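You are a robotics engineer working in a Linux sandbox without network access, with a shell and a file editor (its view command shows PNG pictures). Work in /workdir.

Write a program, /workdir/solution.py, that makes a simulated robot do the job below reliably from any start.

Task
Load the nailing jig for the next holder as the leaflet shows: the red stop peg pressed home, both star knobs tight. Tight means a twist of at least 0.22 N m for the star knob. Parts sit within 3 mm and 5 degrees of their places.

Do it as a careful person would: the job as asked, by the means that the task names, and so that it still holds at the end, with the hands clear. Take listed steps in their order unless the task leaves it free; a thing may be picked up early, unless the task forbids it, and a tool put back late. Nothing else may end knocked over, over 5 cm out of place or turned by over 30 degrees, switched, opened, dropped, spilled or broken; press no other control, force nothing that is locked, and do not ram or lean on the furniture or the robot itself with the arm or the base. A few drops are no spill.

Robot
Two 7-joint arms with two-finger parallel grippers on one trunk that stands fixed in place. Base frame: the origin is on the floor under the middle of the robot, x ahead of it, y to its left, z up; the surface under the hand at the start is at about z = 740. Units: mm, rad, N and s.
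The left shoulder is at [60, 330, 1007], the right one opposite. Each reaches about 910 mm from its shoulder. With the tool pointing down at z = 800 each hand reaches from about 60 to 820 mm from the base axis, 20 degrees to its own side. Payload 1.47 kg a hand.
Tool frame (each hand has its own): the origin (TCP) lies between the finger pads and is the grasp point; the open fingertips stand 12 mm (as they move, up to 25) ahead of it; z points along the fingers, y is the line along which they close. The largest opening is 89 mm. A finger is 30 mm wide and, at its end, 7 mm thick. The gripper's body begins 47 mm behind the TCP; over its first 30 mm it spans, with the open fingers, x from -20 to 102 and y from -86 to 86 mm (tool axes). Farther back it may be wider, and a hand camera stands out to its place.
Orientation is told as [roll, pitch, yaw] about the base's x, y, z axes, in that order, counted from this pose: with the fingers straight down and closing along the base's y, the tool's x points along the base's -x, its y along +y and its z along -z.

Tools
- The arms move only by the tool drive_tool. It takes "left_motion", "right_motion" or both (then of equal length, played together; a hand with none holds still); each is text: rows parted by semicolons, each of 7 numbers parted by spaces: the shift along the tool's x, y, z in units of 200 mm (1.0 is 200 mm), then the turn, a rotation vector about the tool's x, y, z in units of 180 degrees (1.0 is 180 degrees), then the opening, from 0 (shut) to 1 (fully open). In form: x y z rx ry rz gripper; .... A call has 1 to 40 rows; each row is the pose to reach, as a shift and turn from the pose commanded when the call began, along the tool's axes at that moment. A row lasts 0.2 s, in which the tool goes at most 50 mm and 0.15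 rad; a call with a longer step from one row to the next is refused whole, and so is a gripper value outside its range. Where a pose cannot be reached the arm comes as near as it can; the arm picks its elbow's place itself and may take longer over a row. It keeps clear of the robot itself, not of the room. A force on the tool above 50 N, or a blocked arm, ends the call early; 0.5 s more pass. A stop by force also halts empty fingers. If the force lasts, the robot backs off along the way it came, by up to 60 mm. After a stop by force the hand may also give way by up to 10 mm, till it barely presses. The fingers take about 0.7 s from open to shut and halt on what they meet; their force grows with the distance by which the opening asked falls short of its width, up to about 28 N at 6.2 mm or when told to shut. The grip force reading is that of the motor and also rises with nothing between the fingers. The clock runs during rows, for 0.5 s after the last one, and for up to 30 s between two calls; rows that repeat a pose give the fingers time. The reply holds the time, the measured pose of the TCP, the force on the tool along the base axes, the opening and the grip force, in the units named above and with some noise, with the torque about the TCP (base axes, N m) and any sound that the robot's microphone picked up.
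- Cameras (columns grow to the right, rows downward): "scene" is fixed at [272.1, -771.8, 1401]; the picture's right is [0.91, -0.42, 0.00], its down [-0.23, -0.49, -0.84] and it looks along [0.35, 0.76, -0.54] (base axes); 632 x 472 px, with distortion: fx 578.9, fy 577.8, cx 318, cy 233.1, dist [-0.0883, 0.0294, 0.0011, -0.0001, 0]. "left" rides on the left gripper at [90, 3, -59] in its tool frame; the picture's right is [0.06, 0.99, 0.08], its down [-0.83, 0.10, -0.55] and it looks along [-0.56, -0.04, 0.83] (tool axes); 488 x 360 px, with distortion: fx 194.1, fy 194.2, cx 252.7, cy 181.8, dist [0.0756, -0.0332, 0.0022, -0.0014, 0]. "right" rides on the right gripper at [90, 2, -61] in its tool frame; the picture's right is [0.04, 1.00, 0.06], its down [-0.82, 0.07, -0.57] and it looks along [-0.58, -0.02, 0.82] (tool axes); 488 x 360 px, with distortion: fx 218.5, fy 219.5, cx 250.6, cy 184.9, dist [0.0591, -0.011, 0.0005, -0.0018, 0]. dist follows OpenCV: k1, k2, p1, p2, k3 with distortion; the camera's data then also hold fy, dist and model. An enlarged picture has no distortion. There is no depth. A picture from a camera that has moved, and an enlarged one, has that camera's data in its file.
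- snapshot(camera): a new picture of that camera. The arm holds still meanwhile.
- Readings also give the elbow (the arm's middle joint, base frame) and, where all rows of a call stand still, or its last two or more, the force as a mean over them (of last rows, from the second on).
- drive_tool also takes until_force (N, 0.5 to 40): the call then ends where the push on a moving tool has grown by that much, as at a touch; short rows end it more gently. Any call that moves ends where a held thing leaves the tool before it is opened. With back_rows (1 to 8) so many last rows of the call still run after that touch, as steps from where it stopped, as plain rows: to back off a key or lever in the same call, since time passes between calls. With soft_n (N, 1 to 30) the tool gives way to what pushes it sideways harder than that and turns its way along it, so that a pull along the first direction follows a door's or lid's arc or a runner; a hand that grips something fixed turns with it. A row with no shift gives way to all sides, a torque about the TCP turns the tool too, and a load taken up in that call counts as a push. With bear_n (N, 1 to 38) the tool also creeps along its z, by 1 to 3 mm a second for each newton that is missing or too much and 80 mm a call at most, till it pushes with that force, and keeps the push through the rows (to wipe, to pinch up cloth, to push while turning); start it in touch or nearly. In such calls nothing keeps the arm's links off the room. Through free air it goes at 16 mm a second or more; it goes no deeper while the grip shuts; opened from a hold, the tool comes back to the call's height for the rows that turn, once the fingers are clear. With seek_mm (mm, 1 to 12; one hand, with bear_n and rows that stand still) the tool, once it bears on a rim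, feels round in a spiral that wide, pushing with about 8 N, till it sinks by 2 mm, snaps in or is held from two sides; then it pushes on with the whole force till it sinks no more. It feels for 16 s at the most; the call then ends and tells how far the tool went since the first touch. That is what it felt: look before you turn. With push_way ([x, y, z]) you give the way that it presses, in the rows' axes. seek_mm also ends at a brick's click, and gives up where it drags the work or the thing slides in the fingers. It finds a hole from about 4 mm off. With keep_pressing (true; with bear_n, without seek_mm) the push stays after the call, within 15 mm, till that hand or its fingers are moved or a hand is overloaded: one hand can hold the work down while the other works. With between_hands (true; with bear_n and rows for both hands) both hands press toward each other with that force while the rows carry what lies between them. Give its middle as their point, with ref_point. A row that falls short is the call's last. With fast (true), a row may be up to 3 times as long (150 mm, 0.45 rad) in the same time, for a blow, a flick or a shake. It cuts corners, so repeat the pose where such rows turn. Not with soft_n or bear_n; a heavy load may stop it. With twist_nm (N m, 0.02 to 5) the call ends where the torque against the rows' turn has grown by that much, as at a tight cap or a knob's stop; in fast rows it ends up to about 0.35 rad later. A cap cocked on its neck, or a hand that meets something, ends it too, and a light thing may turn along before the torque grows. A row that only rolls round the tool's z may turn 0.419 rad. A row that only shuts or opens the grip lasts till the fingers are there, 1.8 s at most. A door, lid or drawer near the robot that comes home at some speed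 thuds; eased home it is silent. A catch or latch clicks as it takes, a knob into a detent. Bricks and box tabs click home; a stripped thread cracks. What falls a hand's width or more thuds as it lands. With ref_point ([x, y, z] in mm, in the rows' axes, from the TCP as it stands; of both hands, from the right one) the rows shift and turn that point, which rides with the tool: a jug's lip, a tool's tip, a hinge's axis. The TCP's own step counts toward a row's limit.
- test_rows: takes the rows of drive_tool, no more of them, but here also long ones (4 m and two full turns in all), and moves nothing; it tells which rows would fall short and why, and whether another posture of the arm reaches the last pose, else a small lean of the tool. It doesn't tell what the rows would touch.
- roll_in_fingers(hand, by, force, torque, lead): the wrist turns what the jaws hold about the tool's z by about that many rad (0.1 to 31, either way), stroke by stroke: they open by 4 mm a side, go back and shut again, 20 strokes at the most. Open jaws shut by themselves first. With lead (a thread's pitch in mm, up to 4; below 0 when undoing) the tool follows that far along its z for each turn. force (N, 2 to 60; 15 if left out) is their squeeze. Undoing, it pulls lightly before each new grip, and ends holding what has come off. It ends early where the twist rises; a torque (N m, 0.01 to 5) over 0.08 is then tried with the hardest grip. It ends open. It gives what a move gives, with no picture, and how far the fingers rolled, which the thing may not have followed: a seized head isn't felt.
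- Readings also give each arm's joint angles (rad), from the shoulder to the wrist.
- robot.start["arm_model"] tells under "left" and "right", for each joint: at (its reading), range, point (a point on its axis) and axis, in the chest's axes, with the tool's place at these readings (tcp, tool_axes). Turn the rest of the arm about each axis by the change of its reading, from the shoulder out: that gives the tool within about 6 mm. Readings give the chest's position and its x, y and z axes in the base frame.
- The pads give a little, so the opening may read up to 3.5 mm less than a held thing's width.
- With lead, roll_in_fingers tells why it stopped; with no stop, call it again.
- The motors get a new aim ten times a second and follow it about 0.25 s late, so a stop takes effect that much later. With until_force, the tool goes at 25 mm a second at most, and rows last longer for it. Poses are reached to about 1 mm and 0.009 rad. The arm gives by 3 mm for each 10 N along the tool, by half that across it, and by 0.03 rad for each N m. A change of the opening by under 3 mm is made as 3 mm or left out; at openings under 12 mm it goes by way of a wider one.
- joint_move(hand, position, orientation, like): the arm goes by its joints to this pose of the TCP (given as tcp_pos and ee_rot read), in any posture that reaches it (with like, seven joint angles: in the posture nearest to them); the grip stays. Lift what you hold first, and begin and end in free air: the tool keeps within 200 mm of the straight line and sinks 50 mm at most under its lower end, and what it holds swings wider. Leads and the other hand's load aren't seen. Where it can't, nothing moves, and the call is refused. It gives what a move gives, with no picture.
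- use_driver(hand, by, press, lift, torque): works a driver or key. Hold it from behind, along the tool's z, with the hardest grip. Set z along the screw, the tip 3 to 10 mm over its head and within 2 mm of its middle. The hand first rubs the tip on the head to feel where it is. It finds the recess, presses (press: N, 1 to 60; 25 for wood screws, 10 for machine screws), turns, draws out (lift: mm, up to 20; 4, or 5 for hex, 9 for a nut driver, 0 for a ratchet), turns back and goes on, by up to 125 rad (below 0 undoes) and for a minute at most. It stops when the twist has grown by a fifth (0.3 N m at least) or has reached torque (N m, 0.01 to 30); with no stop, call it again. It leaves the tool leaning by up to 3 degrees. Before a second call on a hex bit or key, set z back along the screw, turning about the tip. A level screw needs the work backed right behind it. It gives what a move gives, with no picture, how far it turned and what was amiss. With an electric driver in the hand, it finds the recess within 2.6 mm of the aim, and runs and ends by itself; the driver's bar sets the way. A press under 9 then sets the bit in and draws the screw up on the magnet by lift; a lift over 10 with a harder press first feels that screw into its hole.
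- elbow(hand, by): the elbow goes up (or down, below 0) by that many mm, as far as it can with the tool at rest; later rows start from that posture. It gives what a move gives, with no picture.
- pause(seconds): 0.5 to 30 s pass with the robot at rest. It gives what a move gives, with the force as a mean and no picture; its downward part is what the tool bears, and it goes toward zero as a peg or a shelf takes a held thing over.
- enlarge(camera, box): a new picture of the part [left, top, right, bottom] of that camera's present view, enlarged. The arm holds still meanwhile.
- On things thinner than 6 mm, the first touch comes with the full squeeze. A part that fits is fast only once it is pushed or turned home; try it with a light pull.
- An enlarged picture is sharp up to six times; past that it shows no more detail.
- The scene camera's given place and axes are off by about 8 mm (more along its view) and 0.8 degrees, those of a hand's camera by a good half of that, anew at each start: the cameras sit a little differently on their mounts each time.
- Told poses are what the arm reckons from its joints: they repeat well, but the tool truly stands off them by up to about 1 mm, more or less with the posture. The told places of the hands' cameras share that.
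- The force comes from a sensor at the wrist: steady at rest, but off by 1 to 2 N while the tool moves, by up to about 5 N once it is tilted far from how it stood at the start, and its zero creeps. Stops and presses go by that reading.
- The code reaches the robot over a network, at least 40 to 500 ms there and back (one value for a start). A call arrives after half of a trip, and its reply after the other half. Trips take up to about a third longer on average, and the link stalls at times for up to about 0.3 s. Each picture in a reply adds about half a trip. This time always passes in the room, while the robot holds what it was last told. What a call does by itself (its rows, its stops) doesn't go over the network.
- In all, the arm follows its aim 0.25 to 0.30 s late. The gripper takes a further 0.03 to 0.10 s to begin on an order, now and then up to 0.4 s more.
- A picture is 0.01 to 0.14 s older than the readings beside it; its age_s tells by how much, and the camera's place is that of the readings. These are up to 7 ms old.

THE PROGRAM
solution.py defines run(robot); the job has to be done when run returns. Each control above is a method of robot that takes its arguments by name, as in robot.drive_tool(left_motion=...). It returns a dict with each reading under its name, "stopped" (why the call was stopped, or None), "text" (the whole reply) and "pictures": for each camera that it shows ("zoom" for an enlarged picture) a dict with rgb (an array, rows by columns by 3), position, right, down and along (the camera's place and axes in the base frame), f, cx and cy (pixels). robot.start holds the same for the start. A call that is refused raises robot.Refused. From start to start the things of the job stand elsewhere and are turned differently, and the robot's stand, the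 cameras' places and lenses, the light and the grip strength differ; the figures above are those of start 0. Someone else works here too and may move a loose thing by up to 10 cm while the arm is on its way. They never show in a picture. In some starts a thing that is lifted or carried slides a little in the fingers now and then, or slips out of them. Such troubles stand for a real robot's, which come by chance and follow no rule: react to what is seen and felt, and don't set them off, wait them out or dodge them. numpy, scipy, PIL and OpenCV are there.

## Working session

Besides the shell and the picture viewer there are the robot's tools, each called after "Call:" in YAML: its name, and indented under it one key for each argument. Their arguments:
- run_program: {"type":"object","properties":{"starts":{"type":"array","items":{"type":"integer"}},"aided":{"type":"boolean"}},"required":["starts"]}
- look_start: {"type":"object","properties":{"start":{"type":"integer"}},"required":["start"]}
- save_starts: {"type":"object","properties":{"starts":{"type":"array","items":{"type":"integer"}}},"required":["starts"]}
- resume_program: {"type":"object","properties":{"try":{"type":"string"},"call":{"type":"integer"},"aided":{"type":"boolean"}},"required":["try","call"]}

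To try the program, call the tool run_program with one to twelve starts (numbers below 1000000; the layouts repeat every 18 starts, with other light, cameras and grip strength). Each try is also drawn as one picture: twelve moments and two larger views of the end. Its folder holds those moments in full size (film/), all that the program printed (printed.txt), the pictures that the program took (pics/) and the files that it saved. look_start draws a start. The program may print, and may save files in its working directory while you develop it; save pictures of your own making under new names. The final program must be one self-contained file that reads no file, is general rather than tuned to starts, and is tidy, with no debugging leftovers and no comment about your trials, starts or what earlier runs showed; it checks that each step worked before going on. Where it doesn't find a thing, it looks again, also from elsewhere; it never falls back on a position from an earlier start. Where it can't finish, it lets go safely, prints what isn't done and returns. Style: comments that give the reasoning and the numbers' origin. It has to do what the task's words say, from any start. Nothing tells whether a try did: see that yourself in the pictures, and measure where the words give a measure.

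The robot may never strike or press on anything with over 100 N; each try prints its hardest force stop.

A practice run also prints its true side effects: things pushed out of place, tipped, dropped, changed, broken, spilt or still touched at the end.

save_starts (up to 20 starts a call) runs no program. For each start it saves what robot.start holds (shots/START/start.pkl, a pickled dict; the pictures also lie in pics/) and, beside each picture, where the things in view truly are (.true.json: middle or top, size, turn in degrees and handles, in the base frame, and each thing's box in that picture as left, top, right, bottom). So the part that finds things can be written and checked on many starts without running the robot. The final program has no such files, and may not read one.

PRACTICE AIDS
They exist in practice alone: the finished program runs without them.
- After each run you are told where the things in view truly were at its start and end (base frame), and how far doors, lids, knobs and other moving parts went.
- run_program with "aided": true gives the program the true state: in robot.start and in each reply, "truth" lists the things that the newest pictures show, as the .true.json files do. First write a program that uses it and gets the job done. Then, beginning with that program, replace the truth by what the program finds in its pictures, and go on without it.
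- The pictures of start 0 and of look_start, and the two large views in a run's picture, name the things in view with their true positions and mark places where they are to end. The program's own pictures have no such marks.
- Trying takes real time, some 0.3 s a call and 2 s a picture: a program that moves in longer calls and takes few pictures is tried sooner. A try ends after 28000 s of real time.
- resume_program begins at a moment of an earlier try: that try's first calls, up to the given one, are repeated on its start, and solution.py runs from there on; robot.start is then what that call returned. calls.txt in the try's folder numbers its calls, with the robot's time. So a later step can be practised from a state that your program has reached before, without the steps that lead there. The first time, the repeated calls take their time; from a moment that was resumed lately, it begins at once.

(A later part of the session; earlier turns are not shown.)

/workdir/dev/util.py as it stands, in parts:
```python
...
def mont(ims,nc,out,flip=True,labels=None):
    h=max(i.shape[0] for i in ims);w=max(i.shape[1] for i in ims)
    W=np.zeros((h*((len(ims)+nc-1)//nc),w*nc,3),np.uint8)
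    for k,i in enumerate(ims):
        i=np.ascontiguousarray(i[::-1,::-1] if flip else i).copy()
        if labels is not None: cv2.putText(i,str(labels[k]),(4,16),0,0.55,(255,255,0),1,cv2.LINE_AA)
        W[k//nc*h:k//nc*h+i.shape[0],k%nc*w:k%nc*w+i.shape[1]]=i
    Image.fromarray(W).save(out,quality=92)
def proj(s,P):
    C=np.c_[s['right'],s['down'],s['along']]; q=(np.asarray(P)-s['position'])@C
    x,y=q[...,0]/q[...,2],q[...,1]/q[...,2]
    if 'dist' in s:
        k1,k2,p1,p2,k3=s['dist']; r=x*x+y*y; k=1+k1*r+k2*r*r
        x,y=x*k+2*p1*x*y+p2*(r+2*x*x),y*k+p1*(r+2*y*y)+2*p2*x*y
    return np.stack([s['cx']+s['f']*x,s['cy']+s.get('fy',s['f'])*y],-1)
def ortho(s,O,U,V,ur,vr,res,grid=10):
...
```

View /workdir/dev/a.png

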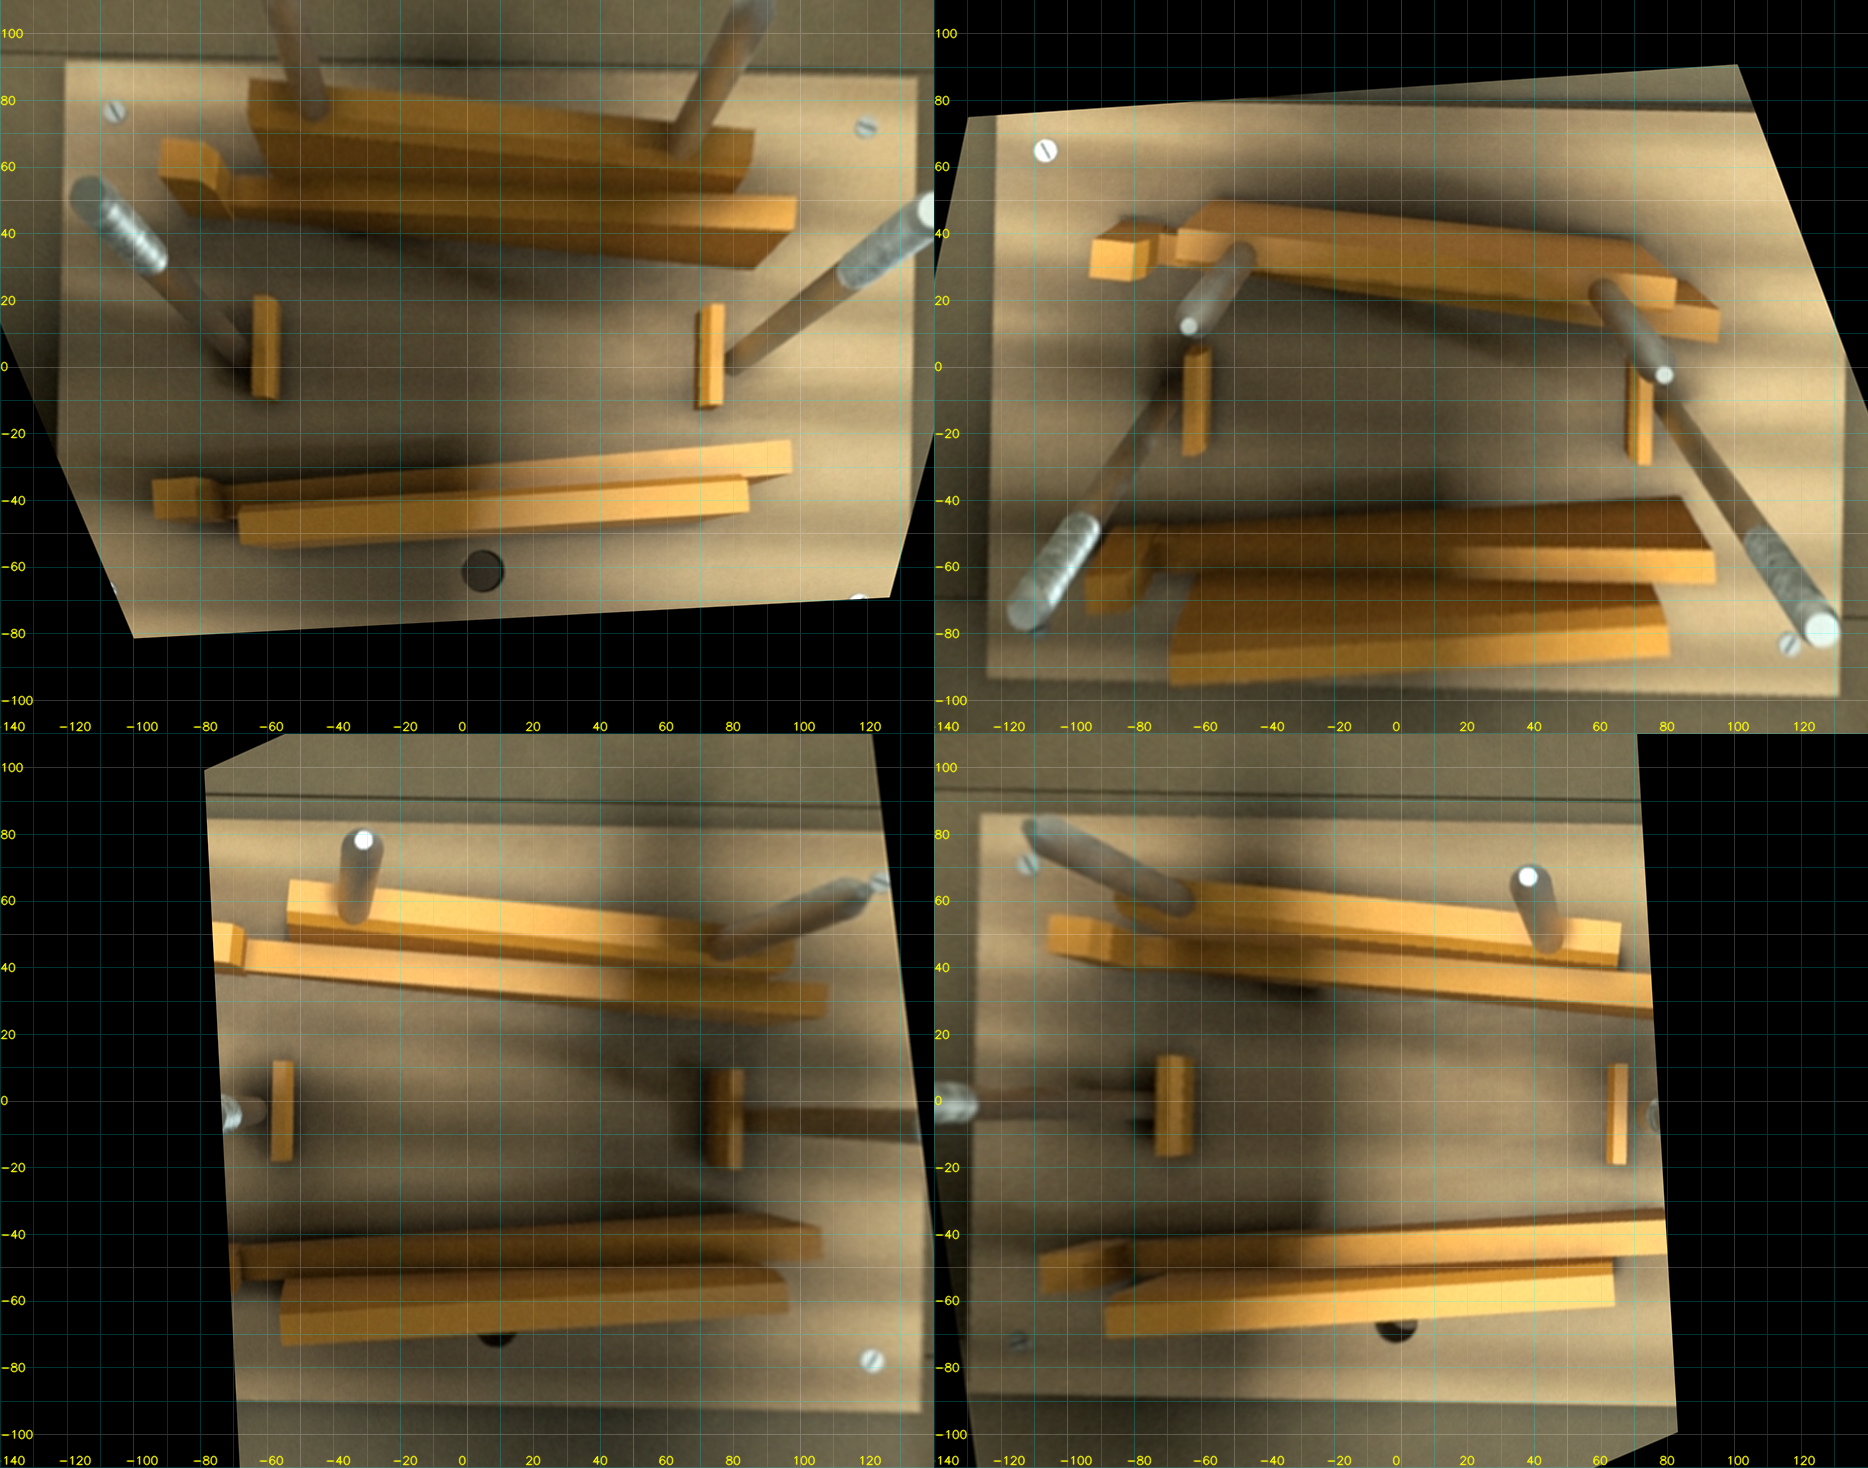

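View /workdir/dev/b.png

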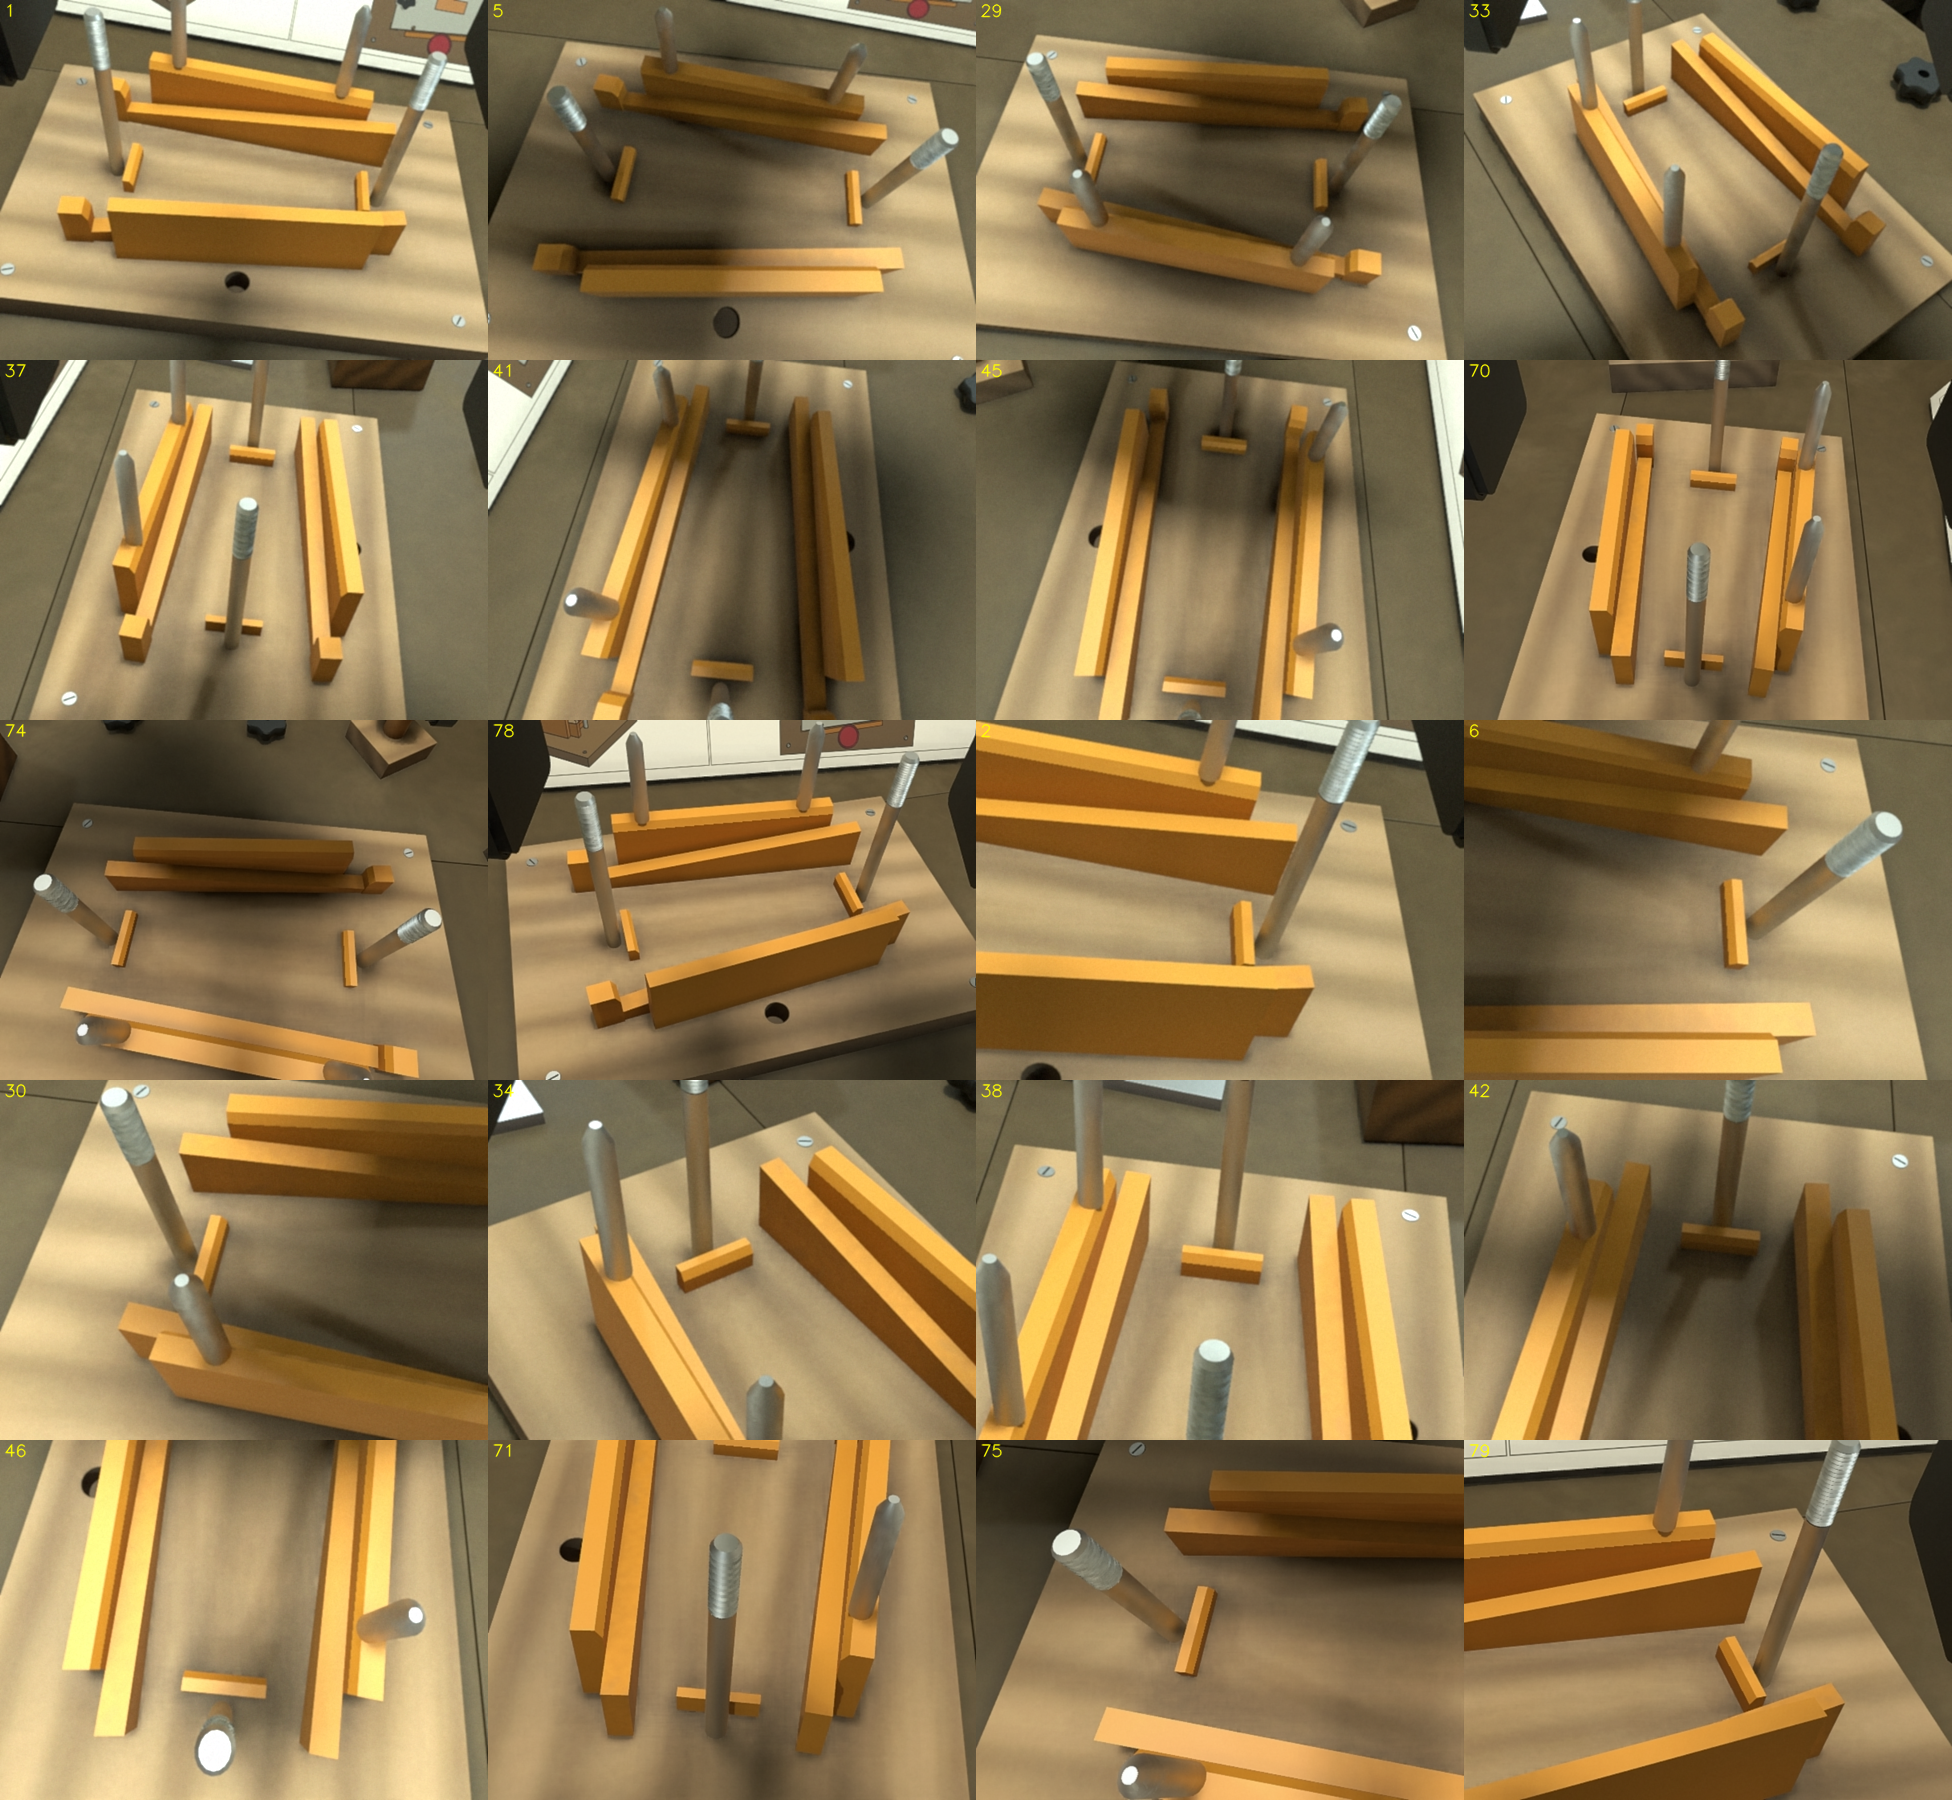

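```bash
cd /workdir/dev; cat > geo.py <<'E'
import numpy as np
import cv2
from scipy.spatial.transform import Rotation

# --------------------------------------------------------------------------
# Poses: 4 x 4 matrices, mm and degrees
# --------------------------------------------------------------------------
EX, EY, EZ = np.eye(3)


def shift(x=0.0, y=0.0, z=0.0):
    T = np.eye(4)
    T[:3, 3] = x, y, z
    return T


def turn(axis, degrees):
    T = np.eye(4)
    T[:3, :3] = Rotation.from_rotvec(np.radians(degrees) * np.asarray(axis, float)).as_matrix()
    return T


def frame(x, y, z, origin):
    T = np.eye(4)
    T[:3] = np.c_[x, y, z, origin]
    return T


def inv(T):
    return frame(*T[:3, :3], -T[:3, :3].T @ T[:3, 3])


def apply(T, points):
    return np.asarray(points, float) @ T[:3, :3].T + T[:3, 3]


def unit(v):
    return v / np.maximum(np.linalg.norm(v, axis=-1, keepdims=True), 1e-12)


def step_of(six):
    """The pose of a shift (mm) and a rotation vector (rad)."""
    return frame(*Rotation.from_rotvec(six[3:6]).as_matrix().T, six[:3])


def six_of(T):
    return np.r_[T[:3, 3], Rotation.from_matrix(T[:3, :3]).as_rotvec()]


def yaw_of(T):
    return np.degrees(np.arctan2(T[1, 0], T[0, 0]))


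def wrap(degrees):
    return (degrees + 180.0) % 360.0 - 180.0


def angle(a, b):
    return np.degrees(np.arccos(np.clip(unit(a) @ unit(b), -1.0, 1.0)))


# --------------------------------------------------------------------------
# Shapes: the edges that a camera may see, and the faces that may hide them
# --------------------------------------------------------------------------
class Shape:
    def __init__(self):
        self.edges = []       # start, end and the normals of the two faces that meet there
        self.smooth = []      # the edges of a rounded surface show only as its outline
        self.faces = []       # triangles
        self.cache = {}

    def loft(self, rings, place=np.eye(4), smooth=(), round_rings=(), caps=True):
        """A solid through rings of equally many points, each anticlockwise seen from the next.

        smooth is True or lists the corners that are rounded off; round_rings does so for rings.
        """
        rings = apply(place, rings)
        count = rings.shape[1]
        after = np.roll(rings, -1, axis=1)
        sides = unit(np.cross(after[1:] - rings[:-1], rings[1:] - after[:-1]))
        ends = unit(np.cross(rings, after).sum(1))
        normals = np.concatenate([[np.tile(-ends[0], (count, 1))], sides,
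                                  [np.tile(ends[-1], (count, 1))]])
        for k in range(len(rings)):
            self.edges += list(np.stack([rings[k], after[k], normals[k], normals[k + 1]], 1))
            self.smooth += [k in round_rings] * count
        for k in range(len(rings) - 1):
            self.edges += list(np.stack([rings[k], rings[k + 1], sides[k],
                                         np.roll(sides[k], 1, axis=0)], 1))
            self.smooth += [smooth is True or i in smooth for i in range(count)]
        # A third of a round thing's facets is enough to tell what it hides.
        rings = rings[:, ::3] if smooth is True else rings
        after = np.roll(rings, -1, axis=1)
        for k in range(len(rings) - 1):
            self.faces += list(np.stack([rings[k], after[k], after[k + 1]], 1))
            self.faces += list(np.stack([rings[k], after[k + 1], rings[k + 1]], 1))
        if caps:
            for a, b in ((after[0], rings[0]), (rings[-1], after[-1])):
                self.faces += list(np.stack([np.tile(a.mean(0), (len(a), 1)), a, b], 1))
        return self

    def prism(self, outline, low, high, place=np.eye(4), **style):
        return self.loft([level(outline, low), level(outline, high)], place, **style)

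    def lathe(self, profile, place=np.eye(4), **style):
        """A turned solid from (radius, height) pairs."""
        return self.loft([level(circle(r), z) for r, z in profile], place, smooth=True, **style)

    def mark(self, outline, place):
        """An outline on a flat face: the mouth of a hole, the head of a screw."""
        ring = apply(place, level(outline, 0.0))
        normal = np.tile(place[:3, 2], (len(ring), 1))
        self.edges += list(np.stack([ring, np.roll(ring, -1, axis=0), normal, normal], 1))
        self.smooth += [False] * len(ring)
        return self

    def samples(self, spacing):
        """Points along the edges, evenly spaced: (edge, point, direction)."""
        if spacing not in self.cache:
            edges = np.array(self.edges)
            span = edges[:, 1] - edges[:, 0]
            length = np.linalg.norm(span, axis=1)
            ends = np.cumsum(length)
            at = np.arange(spacing / 2, ends[-1], spacing)
            index = np.searchsorted(ends, at)
            share = 1 - (ends[index] - at) / length[index]
            self.cache[spacing] = dict(
                index=index, share=share, point=edges[index, 0] + share[:, None] * span[index],
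                along=unit(span[index]), normals=edges[index, 2:],
                smooth=np.array(self.smooth)[index])
        return self.cache[spacing]

    def triangles(self):
        if "faces" not in self.cache:
            self.cache["faces"] = np.array(self.faces)
        return self.cache["faces"]


def level(outline, z):
    return np.c_[np.asarray(outline, float), np.full(len(outline), z)]


def circle(radius, count=36):
    a = np.arange(count) * 2 * np.pi / count
    return radius * np.c_[np.cos(a), np.sin(a)]


def oblong(x, y):
    return np.array([(-x, -y), (x, -y), (x, y), (-x, y)], float)


def mirrored(half):
    """The outline whose half at y < 0 is given, in the order of rising x."""
    half = np.asarray(half, float)
    return np.r_[half, half[::-1] * (1, -1)]
E
cat > ident.py <<'E'
# shape identification by bundle adjustment over many enlarged pictures
import pickle,numpy as np,cv2
from geo import *
from util import mont
import scipy.sparse as sp
class V:
    def __init__(s,d):
        s.d=d; s.hand=d['hand']; s.rgb=d['rgb']; s.f=d['f']; s.c=np.array([d['cx'],d['cy']])
        R=Rotation.from_matrix(np.c_[d['right'],d['down'],d['along']]).as_matrix()
        s.T0=frame(*R.T,d['position']); s.T=s.T0.copy()
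        s.img=cv2.GaussianBlur(s.rgb.astype(np.float32),(0,0),0.8)
        s.key=(s.hand,)+tuple(np.round(d['position']/4))+tuple(np.round(np.array(d['along'])*10))
    def proj(s,P):
        q=apply(inv(s.T),P); return s.c+s.f*q[...,:2]/q[...,2:],q
def hidden(q,tri,eps=0.4):
    n=np.cross(tri[:,1]-tri[:,0],tri[:,2]-tri[:,0]); det=(n*tri[:,0]).sum(1)
    tri=tri[det<-1e-3]
    if not len(tri) or not len(q): return np.zeros(len(q),bool)
    M=np.linalg.inv(tri.transpose(0,2,1)).astype(np.float32); q=q.astype(np.float32)
    a,b,c=(q@M[:,i].T for i in range(3))
    return ((a>=0)&(b>=0)&(c>=0)&(a+b+c>1+eps/np.linalg.norm(q,axis=1)[:,None])).any(1)
def visible(v,shape,T,spacing,others=()):
    S=shape.samples(spacing); M=inv(v.T)@T
    q=apply(M,S['point']); fr=np.einsum('nkj,nj->nk',S['normals']@M[:3,:3].T,unit(q))<0
    ok=np.where(S['smooth'],fr[:,0]!=fr[:,1],fr.any(1))&(q[:,2]>20)
    uv=v.c+v.f*q[:,:2]/q[:,2:]; H,W=v.rgb.shape[:2]
    ok&=(uv[:,0]>4)&(uv[:,0]<W-5)&(uv[:,1]>4)&(uv[:,1]<H-5)
    I=np.nonzero(ok)[0]
    tri=np.concatenate([apply(M,shape.triangles())]+[apply(inv(v.T)@To,o.triangles()) for o,To in others])
    I=I[~hidden(q[I],tri,0.8)]
    q=q[I]; d=S['along'][I]@M[:3,:3].T
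    t=d[:,:2]-q[:,:2]/q[:,2:]*d[:,2:]; g=np.linalg.norm(t,axis=1)>0.25
    return I[g],uv[I][g],unit(t[g])
def search(v,uv,t,R,K=4,thr=1.5):
    n=np.c_[-t[:,1],t[:,0]]; s=np.arange(-R-2,R+2.1,1.0)
    prof=0
    for o in(-2,0,2):
        m=(uv[:,None]+o*t[:,None]+s[None,:,None]*n[:,None]).astype(np.float32)
        prof=prof+cv2.remap(v.img,m[...,0],m[...,1],cv2.INTER_CUBIC,borderMode=cv2.BORDER_REPLICATE)/3
    g=np.linalg.norm(prof[:,2:]-prof[:,:-2],axis=2)/2
    a,b,c=g[:,:-2],g[:,1:-1],g[:,2:]
    pk=(b>a)&(b>=c)&(b>thr)
    pos=s[2:-2]+0.5*(a-c)/np.minimum(a-2*b+c,-1e-6)
    return n,pos,np.where(pk,b,0)
def draw(v,items,sc=2):
    im=cv2.resize(v.rgb,None,fx=sc,fy=sc,interpolation=cv2.INTER_CUBIC)
    for k,(sh,T) in enumerate(items):
        I,uv,t=visible(v,sh,T,1.5,[o for j,o in enumerate(items) if j!=k])
        for p in (uv+.5)*sc-.5: cv2.circle(im,(int(p[0]*16),int(p[1]*16)),10,(0,255,255),-1,cv2.LINE_AA,4)
    return im
def adjust(views,build,P,free,sched,mount=None,per=None,spacing=1.5,verbose=True,cams=True,prior=None):
    """build(P)-> list of (shape,T). P dict. mount: hand-> 4x4 in camera frame; per: key->4x4"""
    mount={} if mount is None else mount; per={} if per is None else per
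    hands=sorted({v.hand for v in views}); keys=sorted({v.key for v in views})
    for h in hands: mount.setdefault(h,np.eye(4))
    for k in keys: per.setdefault(k,np.eye(4))
    P0=dict(P); nf=len(free); n=nf+6*len(hands)+6*len(keys)
    for R in sched:
        for v in views: v.T=v.T0@per[v.key]@mount[v.hand]
        items=build(P); E=[apply(T,np.array(sh.edges)[:,:2]) for sh,T in items]; D=[]
        for f in free:
            Q=dict(P);Q[f]+=0.01; D.append([(apply(T,np.array(sh.edges)[:,:2])-e)/0.01 for (sh,T),e in zip(build(Q),E)])
        D=[np.array([d[k] for d in D]).reshape(nf,len(E[k]),2,3) for k in range(len(items))]
        Js=[];Ps=[];Gs=[];own=[]
        for vi,v in enumerate(views):
            for k,(sh,T) in enumerate(items):
                if getattr(sh,'mute',False): continue
                I,uv,t=visible(v,sh,T,spacing,[o for j,o in enumerate(items) if j!=k])
                if len(I)<5: continue
                S=sh.samples(spacing); X=apply(T,S['point'][I]); _,q=v.proj(X)
                mm=np.median(q[:,2])/v.f
                nn,pos,st=search(v,uv,t,int(np.ceil(max(3,R/mm))))
                g=np.c_[nn,-(nn*q[:,:2]).sum(1)/q[:,2]]*(v.f/q[:,2:])*mm   # d r(mm) / d q
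                gw=g@v.T[:3,:3].T
                J=np.zeros((len(I),n),np.float32); e=S['index'][I]; u=S['share'][I][None,:,None]
                if nf: J[:,:nf]=np.einsum('fnj,nj->nf',D[k][:,e,0]*(1-u)+D[k][:,e,1]*u,gw)
                Jc=-np.c_[g,np.cross(q,g)]
                if cams:
                    a=nf+6*hands.index(v.hand); J[:,a:a+6]=Jc
                    a=nf+6*len(hands)+6*keys.index(v.key); J[:,a:a+6]=Jc
                o=np.argsort(-st*np.exp(-.5*(pos*mm/R)**2),axis=1)[:,:3]
                Js.append(J);Ps.append(np.take_along_axis(pos,o,1)*mm);Gs.append(np.take_along_axis(st,o,1)); own+= [vi]*len(I)
        J=np.concatenate(Js).astype(float);Pp=np.concatenate(Ps);G=np.concatenate(Gs); own=np.array(own)
        sig=np.r_[[ (prior or {}).get(f,3.) for f in free],[5]*3*0,np.tile([5,5,5,.01,.01,.01],len(hands)),np.tile([.5,.5,.5,.0015,.0015,.0015],len(keys))]
        x0=np.r_[[P[f]-P0[f] for f in free],np.concatenate([six_of(mount[h]) for h in hands]+[six_of(per[k]) for k in keys])]
        x=np.zeros(n)
        for s in np.geomspace(R/2,max(R/5,0.15),6):
            r=Pp-(J@x)[:,None]; w=np.minimum(G,12)/12/(1+(r/s)**2)**2
            b=w.argmax(1)[:,None]; r=np.take_along_axis(r,b,1)[:,0]; w=np.take_along_axis(w,b,1)[:,0]/(s*s)/10
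            H=(J*w[:,None]).T@J+np.diag(1/sig**2); x+=np.linalg.solve(H,J.T@(w*r)-(x0+x)/sig**2)
        for i,f in enumerate(free): P[f]+=x[i]
        if cams:
            for i,h in enumerate(hands): mount[h]=mount[h]@step_of(x[nf+6*i:])
            for i,k in enumerate(keys): per[k]=per[k]@step_of(x[nf+6*len(hands)+6*i:])
        ok=(G.max(1)>0)&(abs(r)<0.4)
        if verbose: print('R',R,'n',len(r),'inl %.2f'%ok.mean(),'rms %.3f'%r[ok].std())
    for v in views: v.T=v.T0@per[v.key]@mount[v.hand]
    sd=np.sqrt(np.diag(np.linalg.inv(H)))
    if verbose:
        print(', '.join('%s=%.2f(%.2f)'%(f,P[f],sd[i]) for i,f in enumerate(free)))
        if cams:
            for i,h in enumerate(hands): m=six_of(mount[h]); print(h,np.round(m[:3],2),np.round(np.degrees(m[3:]),2),'sd',np.round(sd[nf+6*i:nf+6*i+3],2))
        print('per view',' '.join('%.2f'%ok[own==i].mean() if (own==i).any() else '-' for i in range(len(views))))
    return P,mount,per
E
cat > idjig.py <<'E'
from ident import *
from util import ortho
S=pickle.load(open('../runs/004_start0/shots.pkl','rb'))
views=[V(s) for s in S if s['tag']=='jig']
def plate(P):
    sh=Shape().prism(oblong(P['L'],P['W']),-P['th'],0)
    for a in(-1,1):
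        for b in(-1,1): sh.mark(circle(P['sr']),shift(a*P['sx'],b*P['sy'],0.3))
    sh.mark(circle(P['hr']),shift(P['hx'],P['hy'],0))
    return [(sh,shift(P['x'],P['y'],P['z'])@turn(EZ,P['yaw']))]
P=dict(x=652.,y=-3.,z=756.,yaw=-91.,L=127.,W=86.,th=17.,sr=3.3,sx=112.,sy=72.,hr=6.3,hx=0.,hy=-64.)
P,mount,per=adjust(views,plate,P,['x','y','z','yaw'],[14,12,8],prior=dict(z=10))
P,mount,per=adjust(views,plate,P,list(P),[8,6,4,3,2,1,1],mount,per,prior=dict(z=10))
pickle.dump((P,mount,per),open('jig0.pkl','wb'))
mont([draw(v,plate(P),1) for v in views[::3]],4,'b.png')
E
time python3 idjig.py
```

```text
R 14 n 8863 inl 0.59 rms 0.200
R 12 n 8953 inl 0.67 rms 0.200
R 8 n 8970 inl 0.74 rms 0.195
x=651.95(0.24), y=-5.15(0.27), z=755.00(3.35), yaw=-91.63(0.19)
left [ 2.05 -6.16 -0.4 ] [-0.04 -0.41  0.43] sd [0.94 1.94 2.78]
right [ 2.89  2.92 -2.19] [ 0.15 -0.07 -0.06] sd [1.37 2.09 2.76]
per view 0.75 0.30 0.69 0.84 0.85 0.90 0.52 0.84 0.78 0.57 0.84 0.58 0.88 0.84 0.88 0.70 0.71 0.81 0.88 0.86 0.89 0.91 0.91 0.86 0.85 0.71 0.74 0.67 0.43 0.56
R 8 n 8971 inl 0.82 rms 0.129
R 6 n 8878 inl 0.82 rms 0.108
R 4 n 8875 inl 0.84 rms 0.100
R 3 n 8878 inl 0.84 rms 0.095
R 2 n 8875 inl 0.84 rms 0.092
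R 1 n 8854 inl 0.84 rms 0.088
R 1 n 8865 inl 0.84 rms 0.087
x=652.06(0.19), y=-4.92(0.20), z=756.36(3.39), yaw=-91.59(0.15), L=125.83(0.34), W=85.71(0.23), th=17.39(0.16), sr=3.09(0.05), sx=111.02(0.31), sy=70.76(0.20), hr=6.18(0.05), hx=0.09(0.09), hy=-62.50(0.19)
left [ 2.68 -5.69  0.2 ] [-0.05 -0.51  0.34] sd [0.51 1.88 2.76]
right [ 2.18  3.65 -1.34] [ 0.18  0.03 -0.05] sd [0.6  1.96 2.74]
per view 0.82 0.67 0.72 0.94 0.90 0.96 0.76 0.85 0.81 0.65 0.86 0.62 0.93 0.90 0.92 0.96 0.96 0.92 0.94 0.93 0.93 0.93 0.96 0.93 0.91 0.77 0.83 0.80 0.64 0.66
real	0m2.784s
user	0m3.666s
sys	0m0.251s
```

View /workdir/dev/b.png

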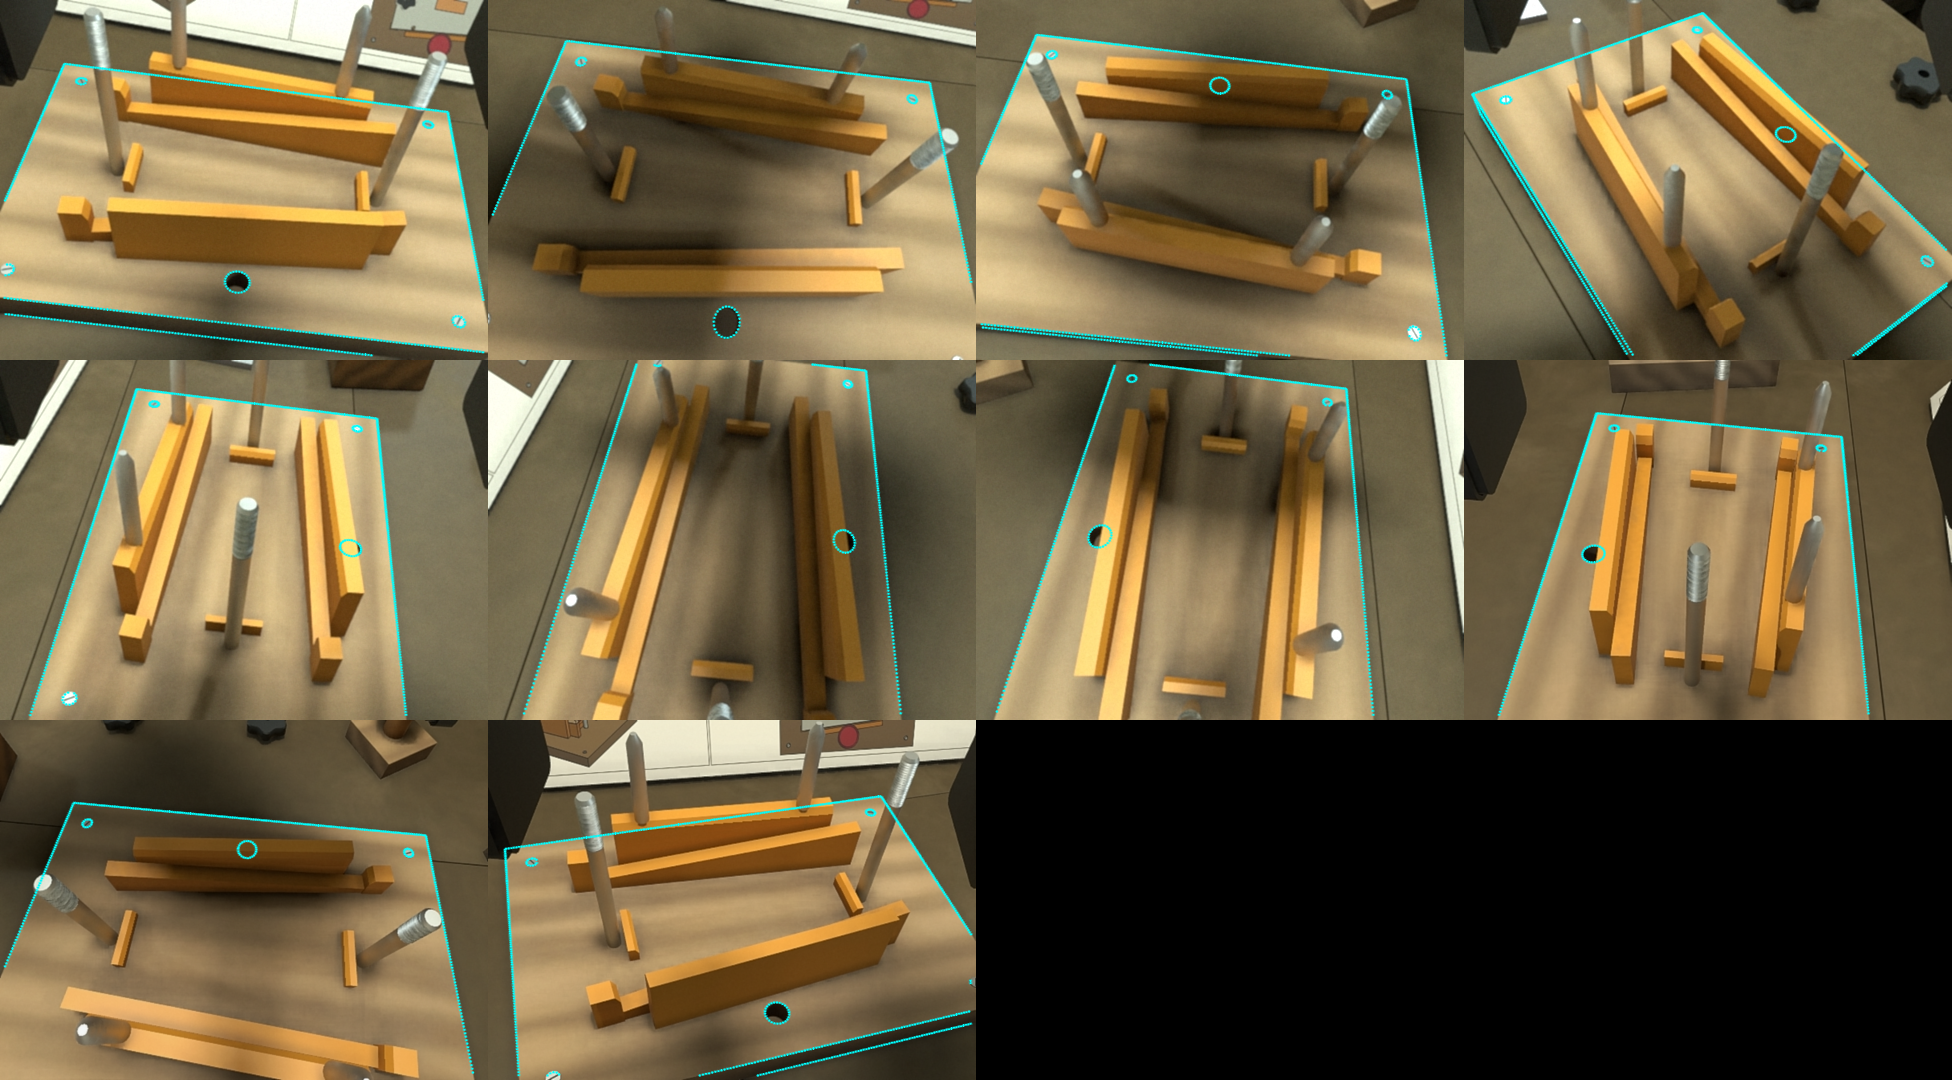

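```bash
cd /workdir/dev; cat > t.py <<'E'
from ident import *
from util import ortho
S=pickle.load(open('../runs/004_start0/shots.pkl','rb'))
P,mount,per=pickle.load(open('jig0.pkl','rb'))
T=shift(P['x'],P['y'],P['z'])@turn(EZ,P['yaw'])
def view(i):
    v=V(S[i]); v.T=inv(T)@v.T0@per[v.key]@mount[v.hand]; return v
def dd(i):
    v=view(i); d=dict(S[i]); d['position']=v.T[:3,3]; d['right'],d['down'],d['along']=v.T[:3,:3].T; return d
def tri(*obs):
    A=0;b=0;L=[]
    for i,u,w in obs:
        v=view(i); d=unit(v.T[:3,:3]@np.r_[(np.array([487-u,359-w])-v.c)/v.f,1]); M=np.eye(3)-np.outer(d,d); A=A+M;b=b+M@v.T[:3,3];L.append((M,v.T[:3,3]))
    x=np.linalg.solve(A,b); return np.round(x,1),[round(np.linalg.norm(M@(x-c)),1) for M,c in L]
print('studW',tri((1,97,12),(5,70,93),(29,416,102),(37,248,145)))
print('studN',tri((1,438,58),(5,461,136),(29,60,60)))
print('pinN',tri((1,363,9),(5,374,46),(29,101,174)))
print('pinW',tri((5,176,12),(29,350,222),(41,83,240)))
print('fence outer top W',tri((1,108,211),(5,93,292)),tri((1,372,225),(5,396,292)))
print('ramp N top inner',tri((1,404,211),(5,411,248),(29,105,82)),tri((1,405,226),(5,415,268)))
a=np.radians(-4.2)
ims=[ortho(dd(1),[0,35,0],[np.cos(a),np.sin(a),0],[0,0,1],(-110,110),(-10,60),0.2,5),
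ortho(dd(78),[0,-53,0],[np.cos(a),-np.sin(a),0],[0,0,1],(-110,110),(-10,60),0.2,5),
ortho(dd(78),[0,35,0],[np.cos(a),np.sin(a),0],[0,0,1],(-110,110),(-10,60),0.2,5),
ortho(dd(71),[66,0,0],[0,1,0],[0,0,1],(-110,110),(-10,60),0.2,5),
ortho(dd(5),[0,0,0],[1,0,0],[0,1,0],(-110,110),(-70,0),0.2,5)]
mont(ims,1,'a.png',flip=False)
E
python3 t.py
```

```text
studW (array([-71.9,   0.3,  95.7]), [np.float64(1.1), np.float64(0.3), np.float64(0.4), np.float64(0.7)])
studN (array([72.4,  0.2, 95.5]), [np.float64(0.2), np.float64(0.4), np.float64(0.3)])
pinN (array([45.1, 42.8, 88. ]), [np.float64(1.0), np.float64(0.7), np.float64(0.3)])
pinW (array([-45.3,  50.5,  87.6]), [np.float64(1.0), np.float64(0.7), np.float64(0.7)])
fence outer top W (array([-60.3, -57.5,  38.7]), [np.float64(0.0), np.float64(0.0)]) (array([ 60.4, -47.7,  39.8]), [np.float64(2.7), np.float64(2.7)])
ramp N top inner (array([ 75.4, -30.5,  32.8]), [np.float64(1.5), np.float64(2.0), np.float64(1.2)]) (array([ 78.7, -35.7,  26.1]), [np.float64(0.1), np.float64(0.1)])
```

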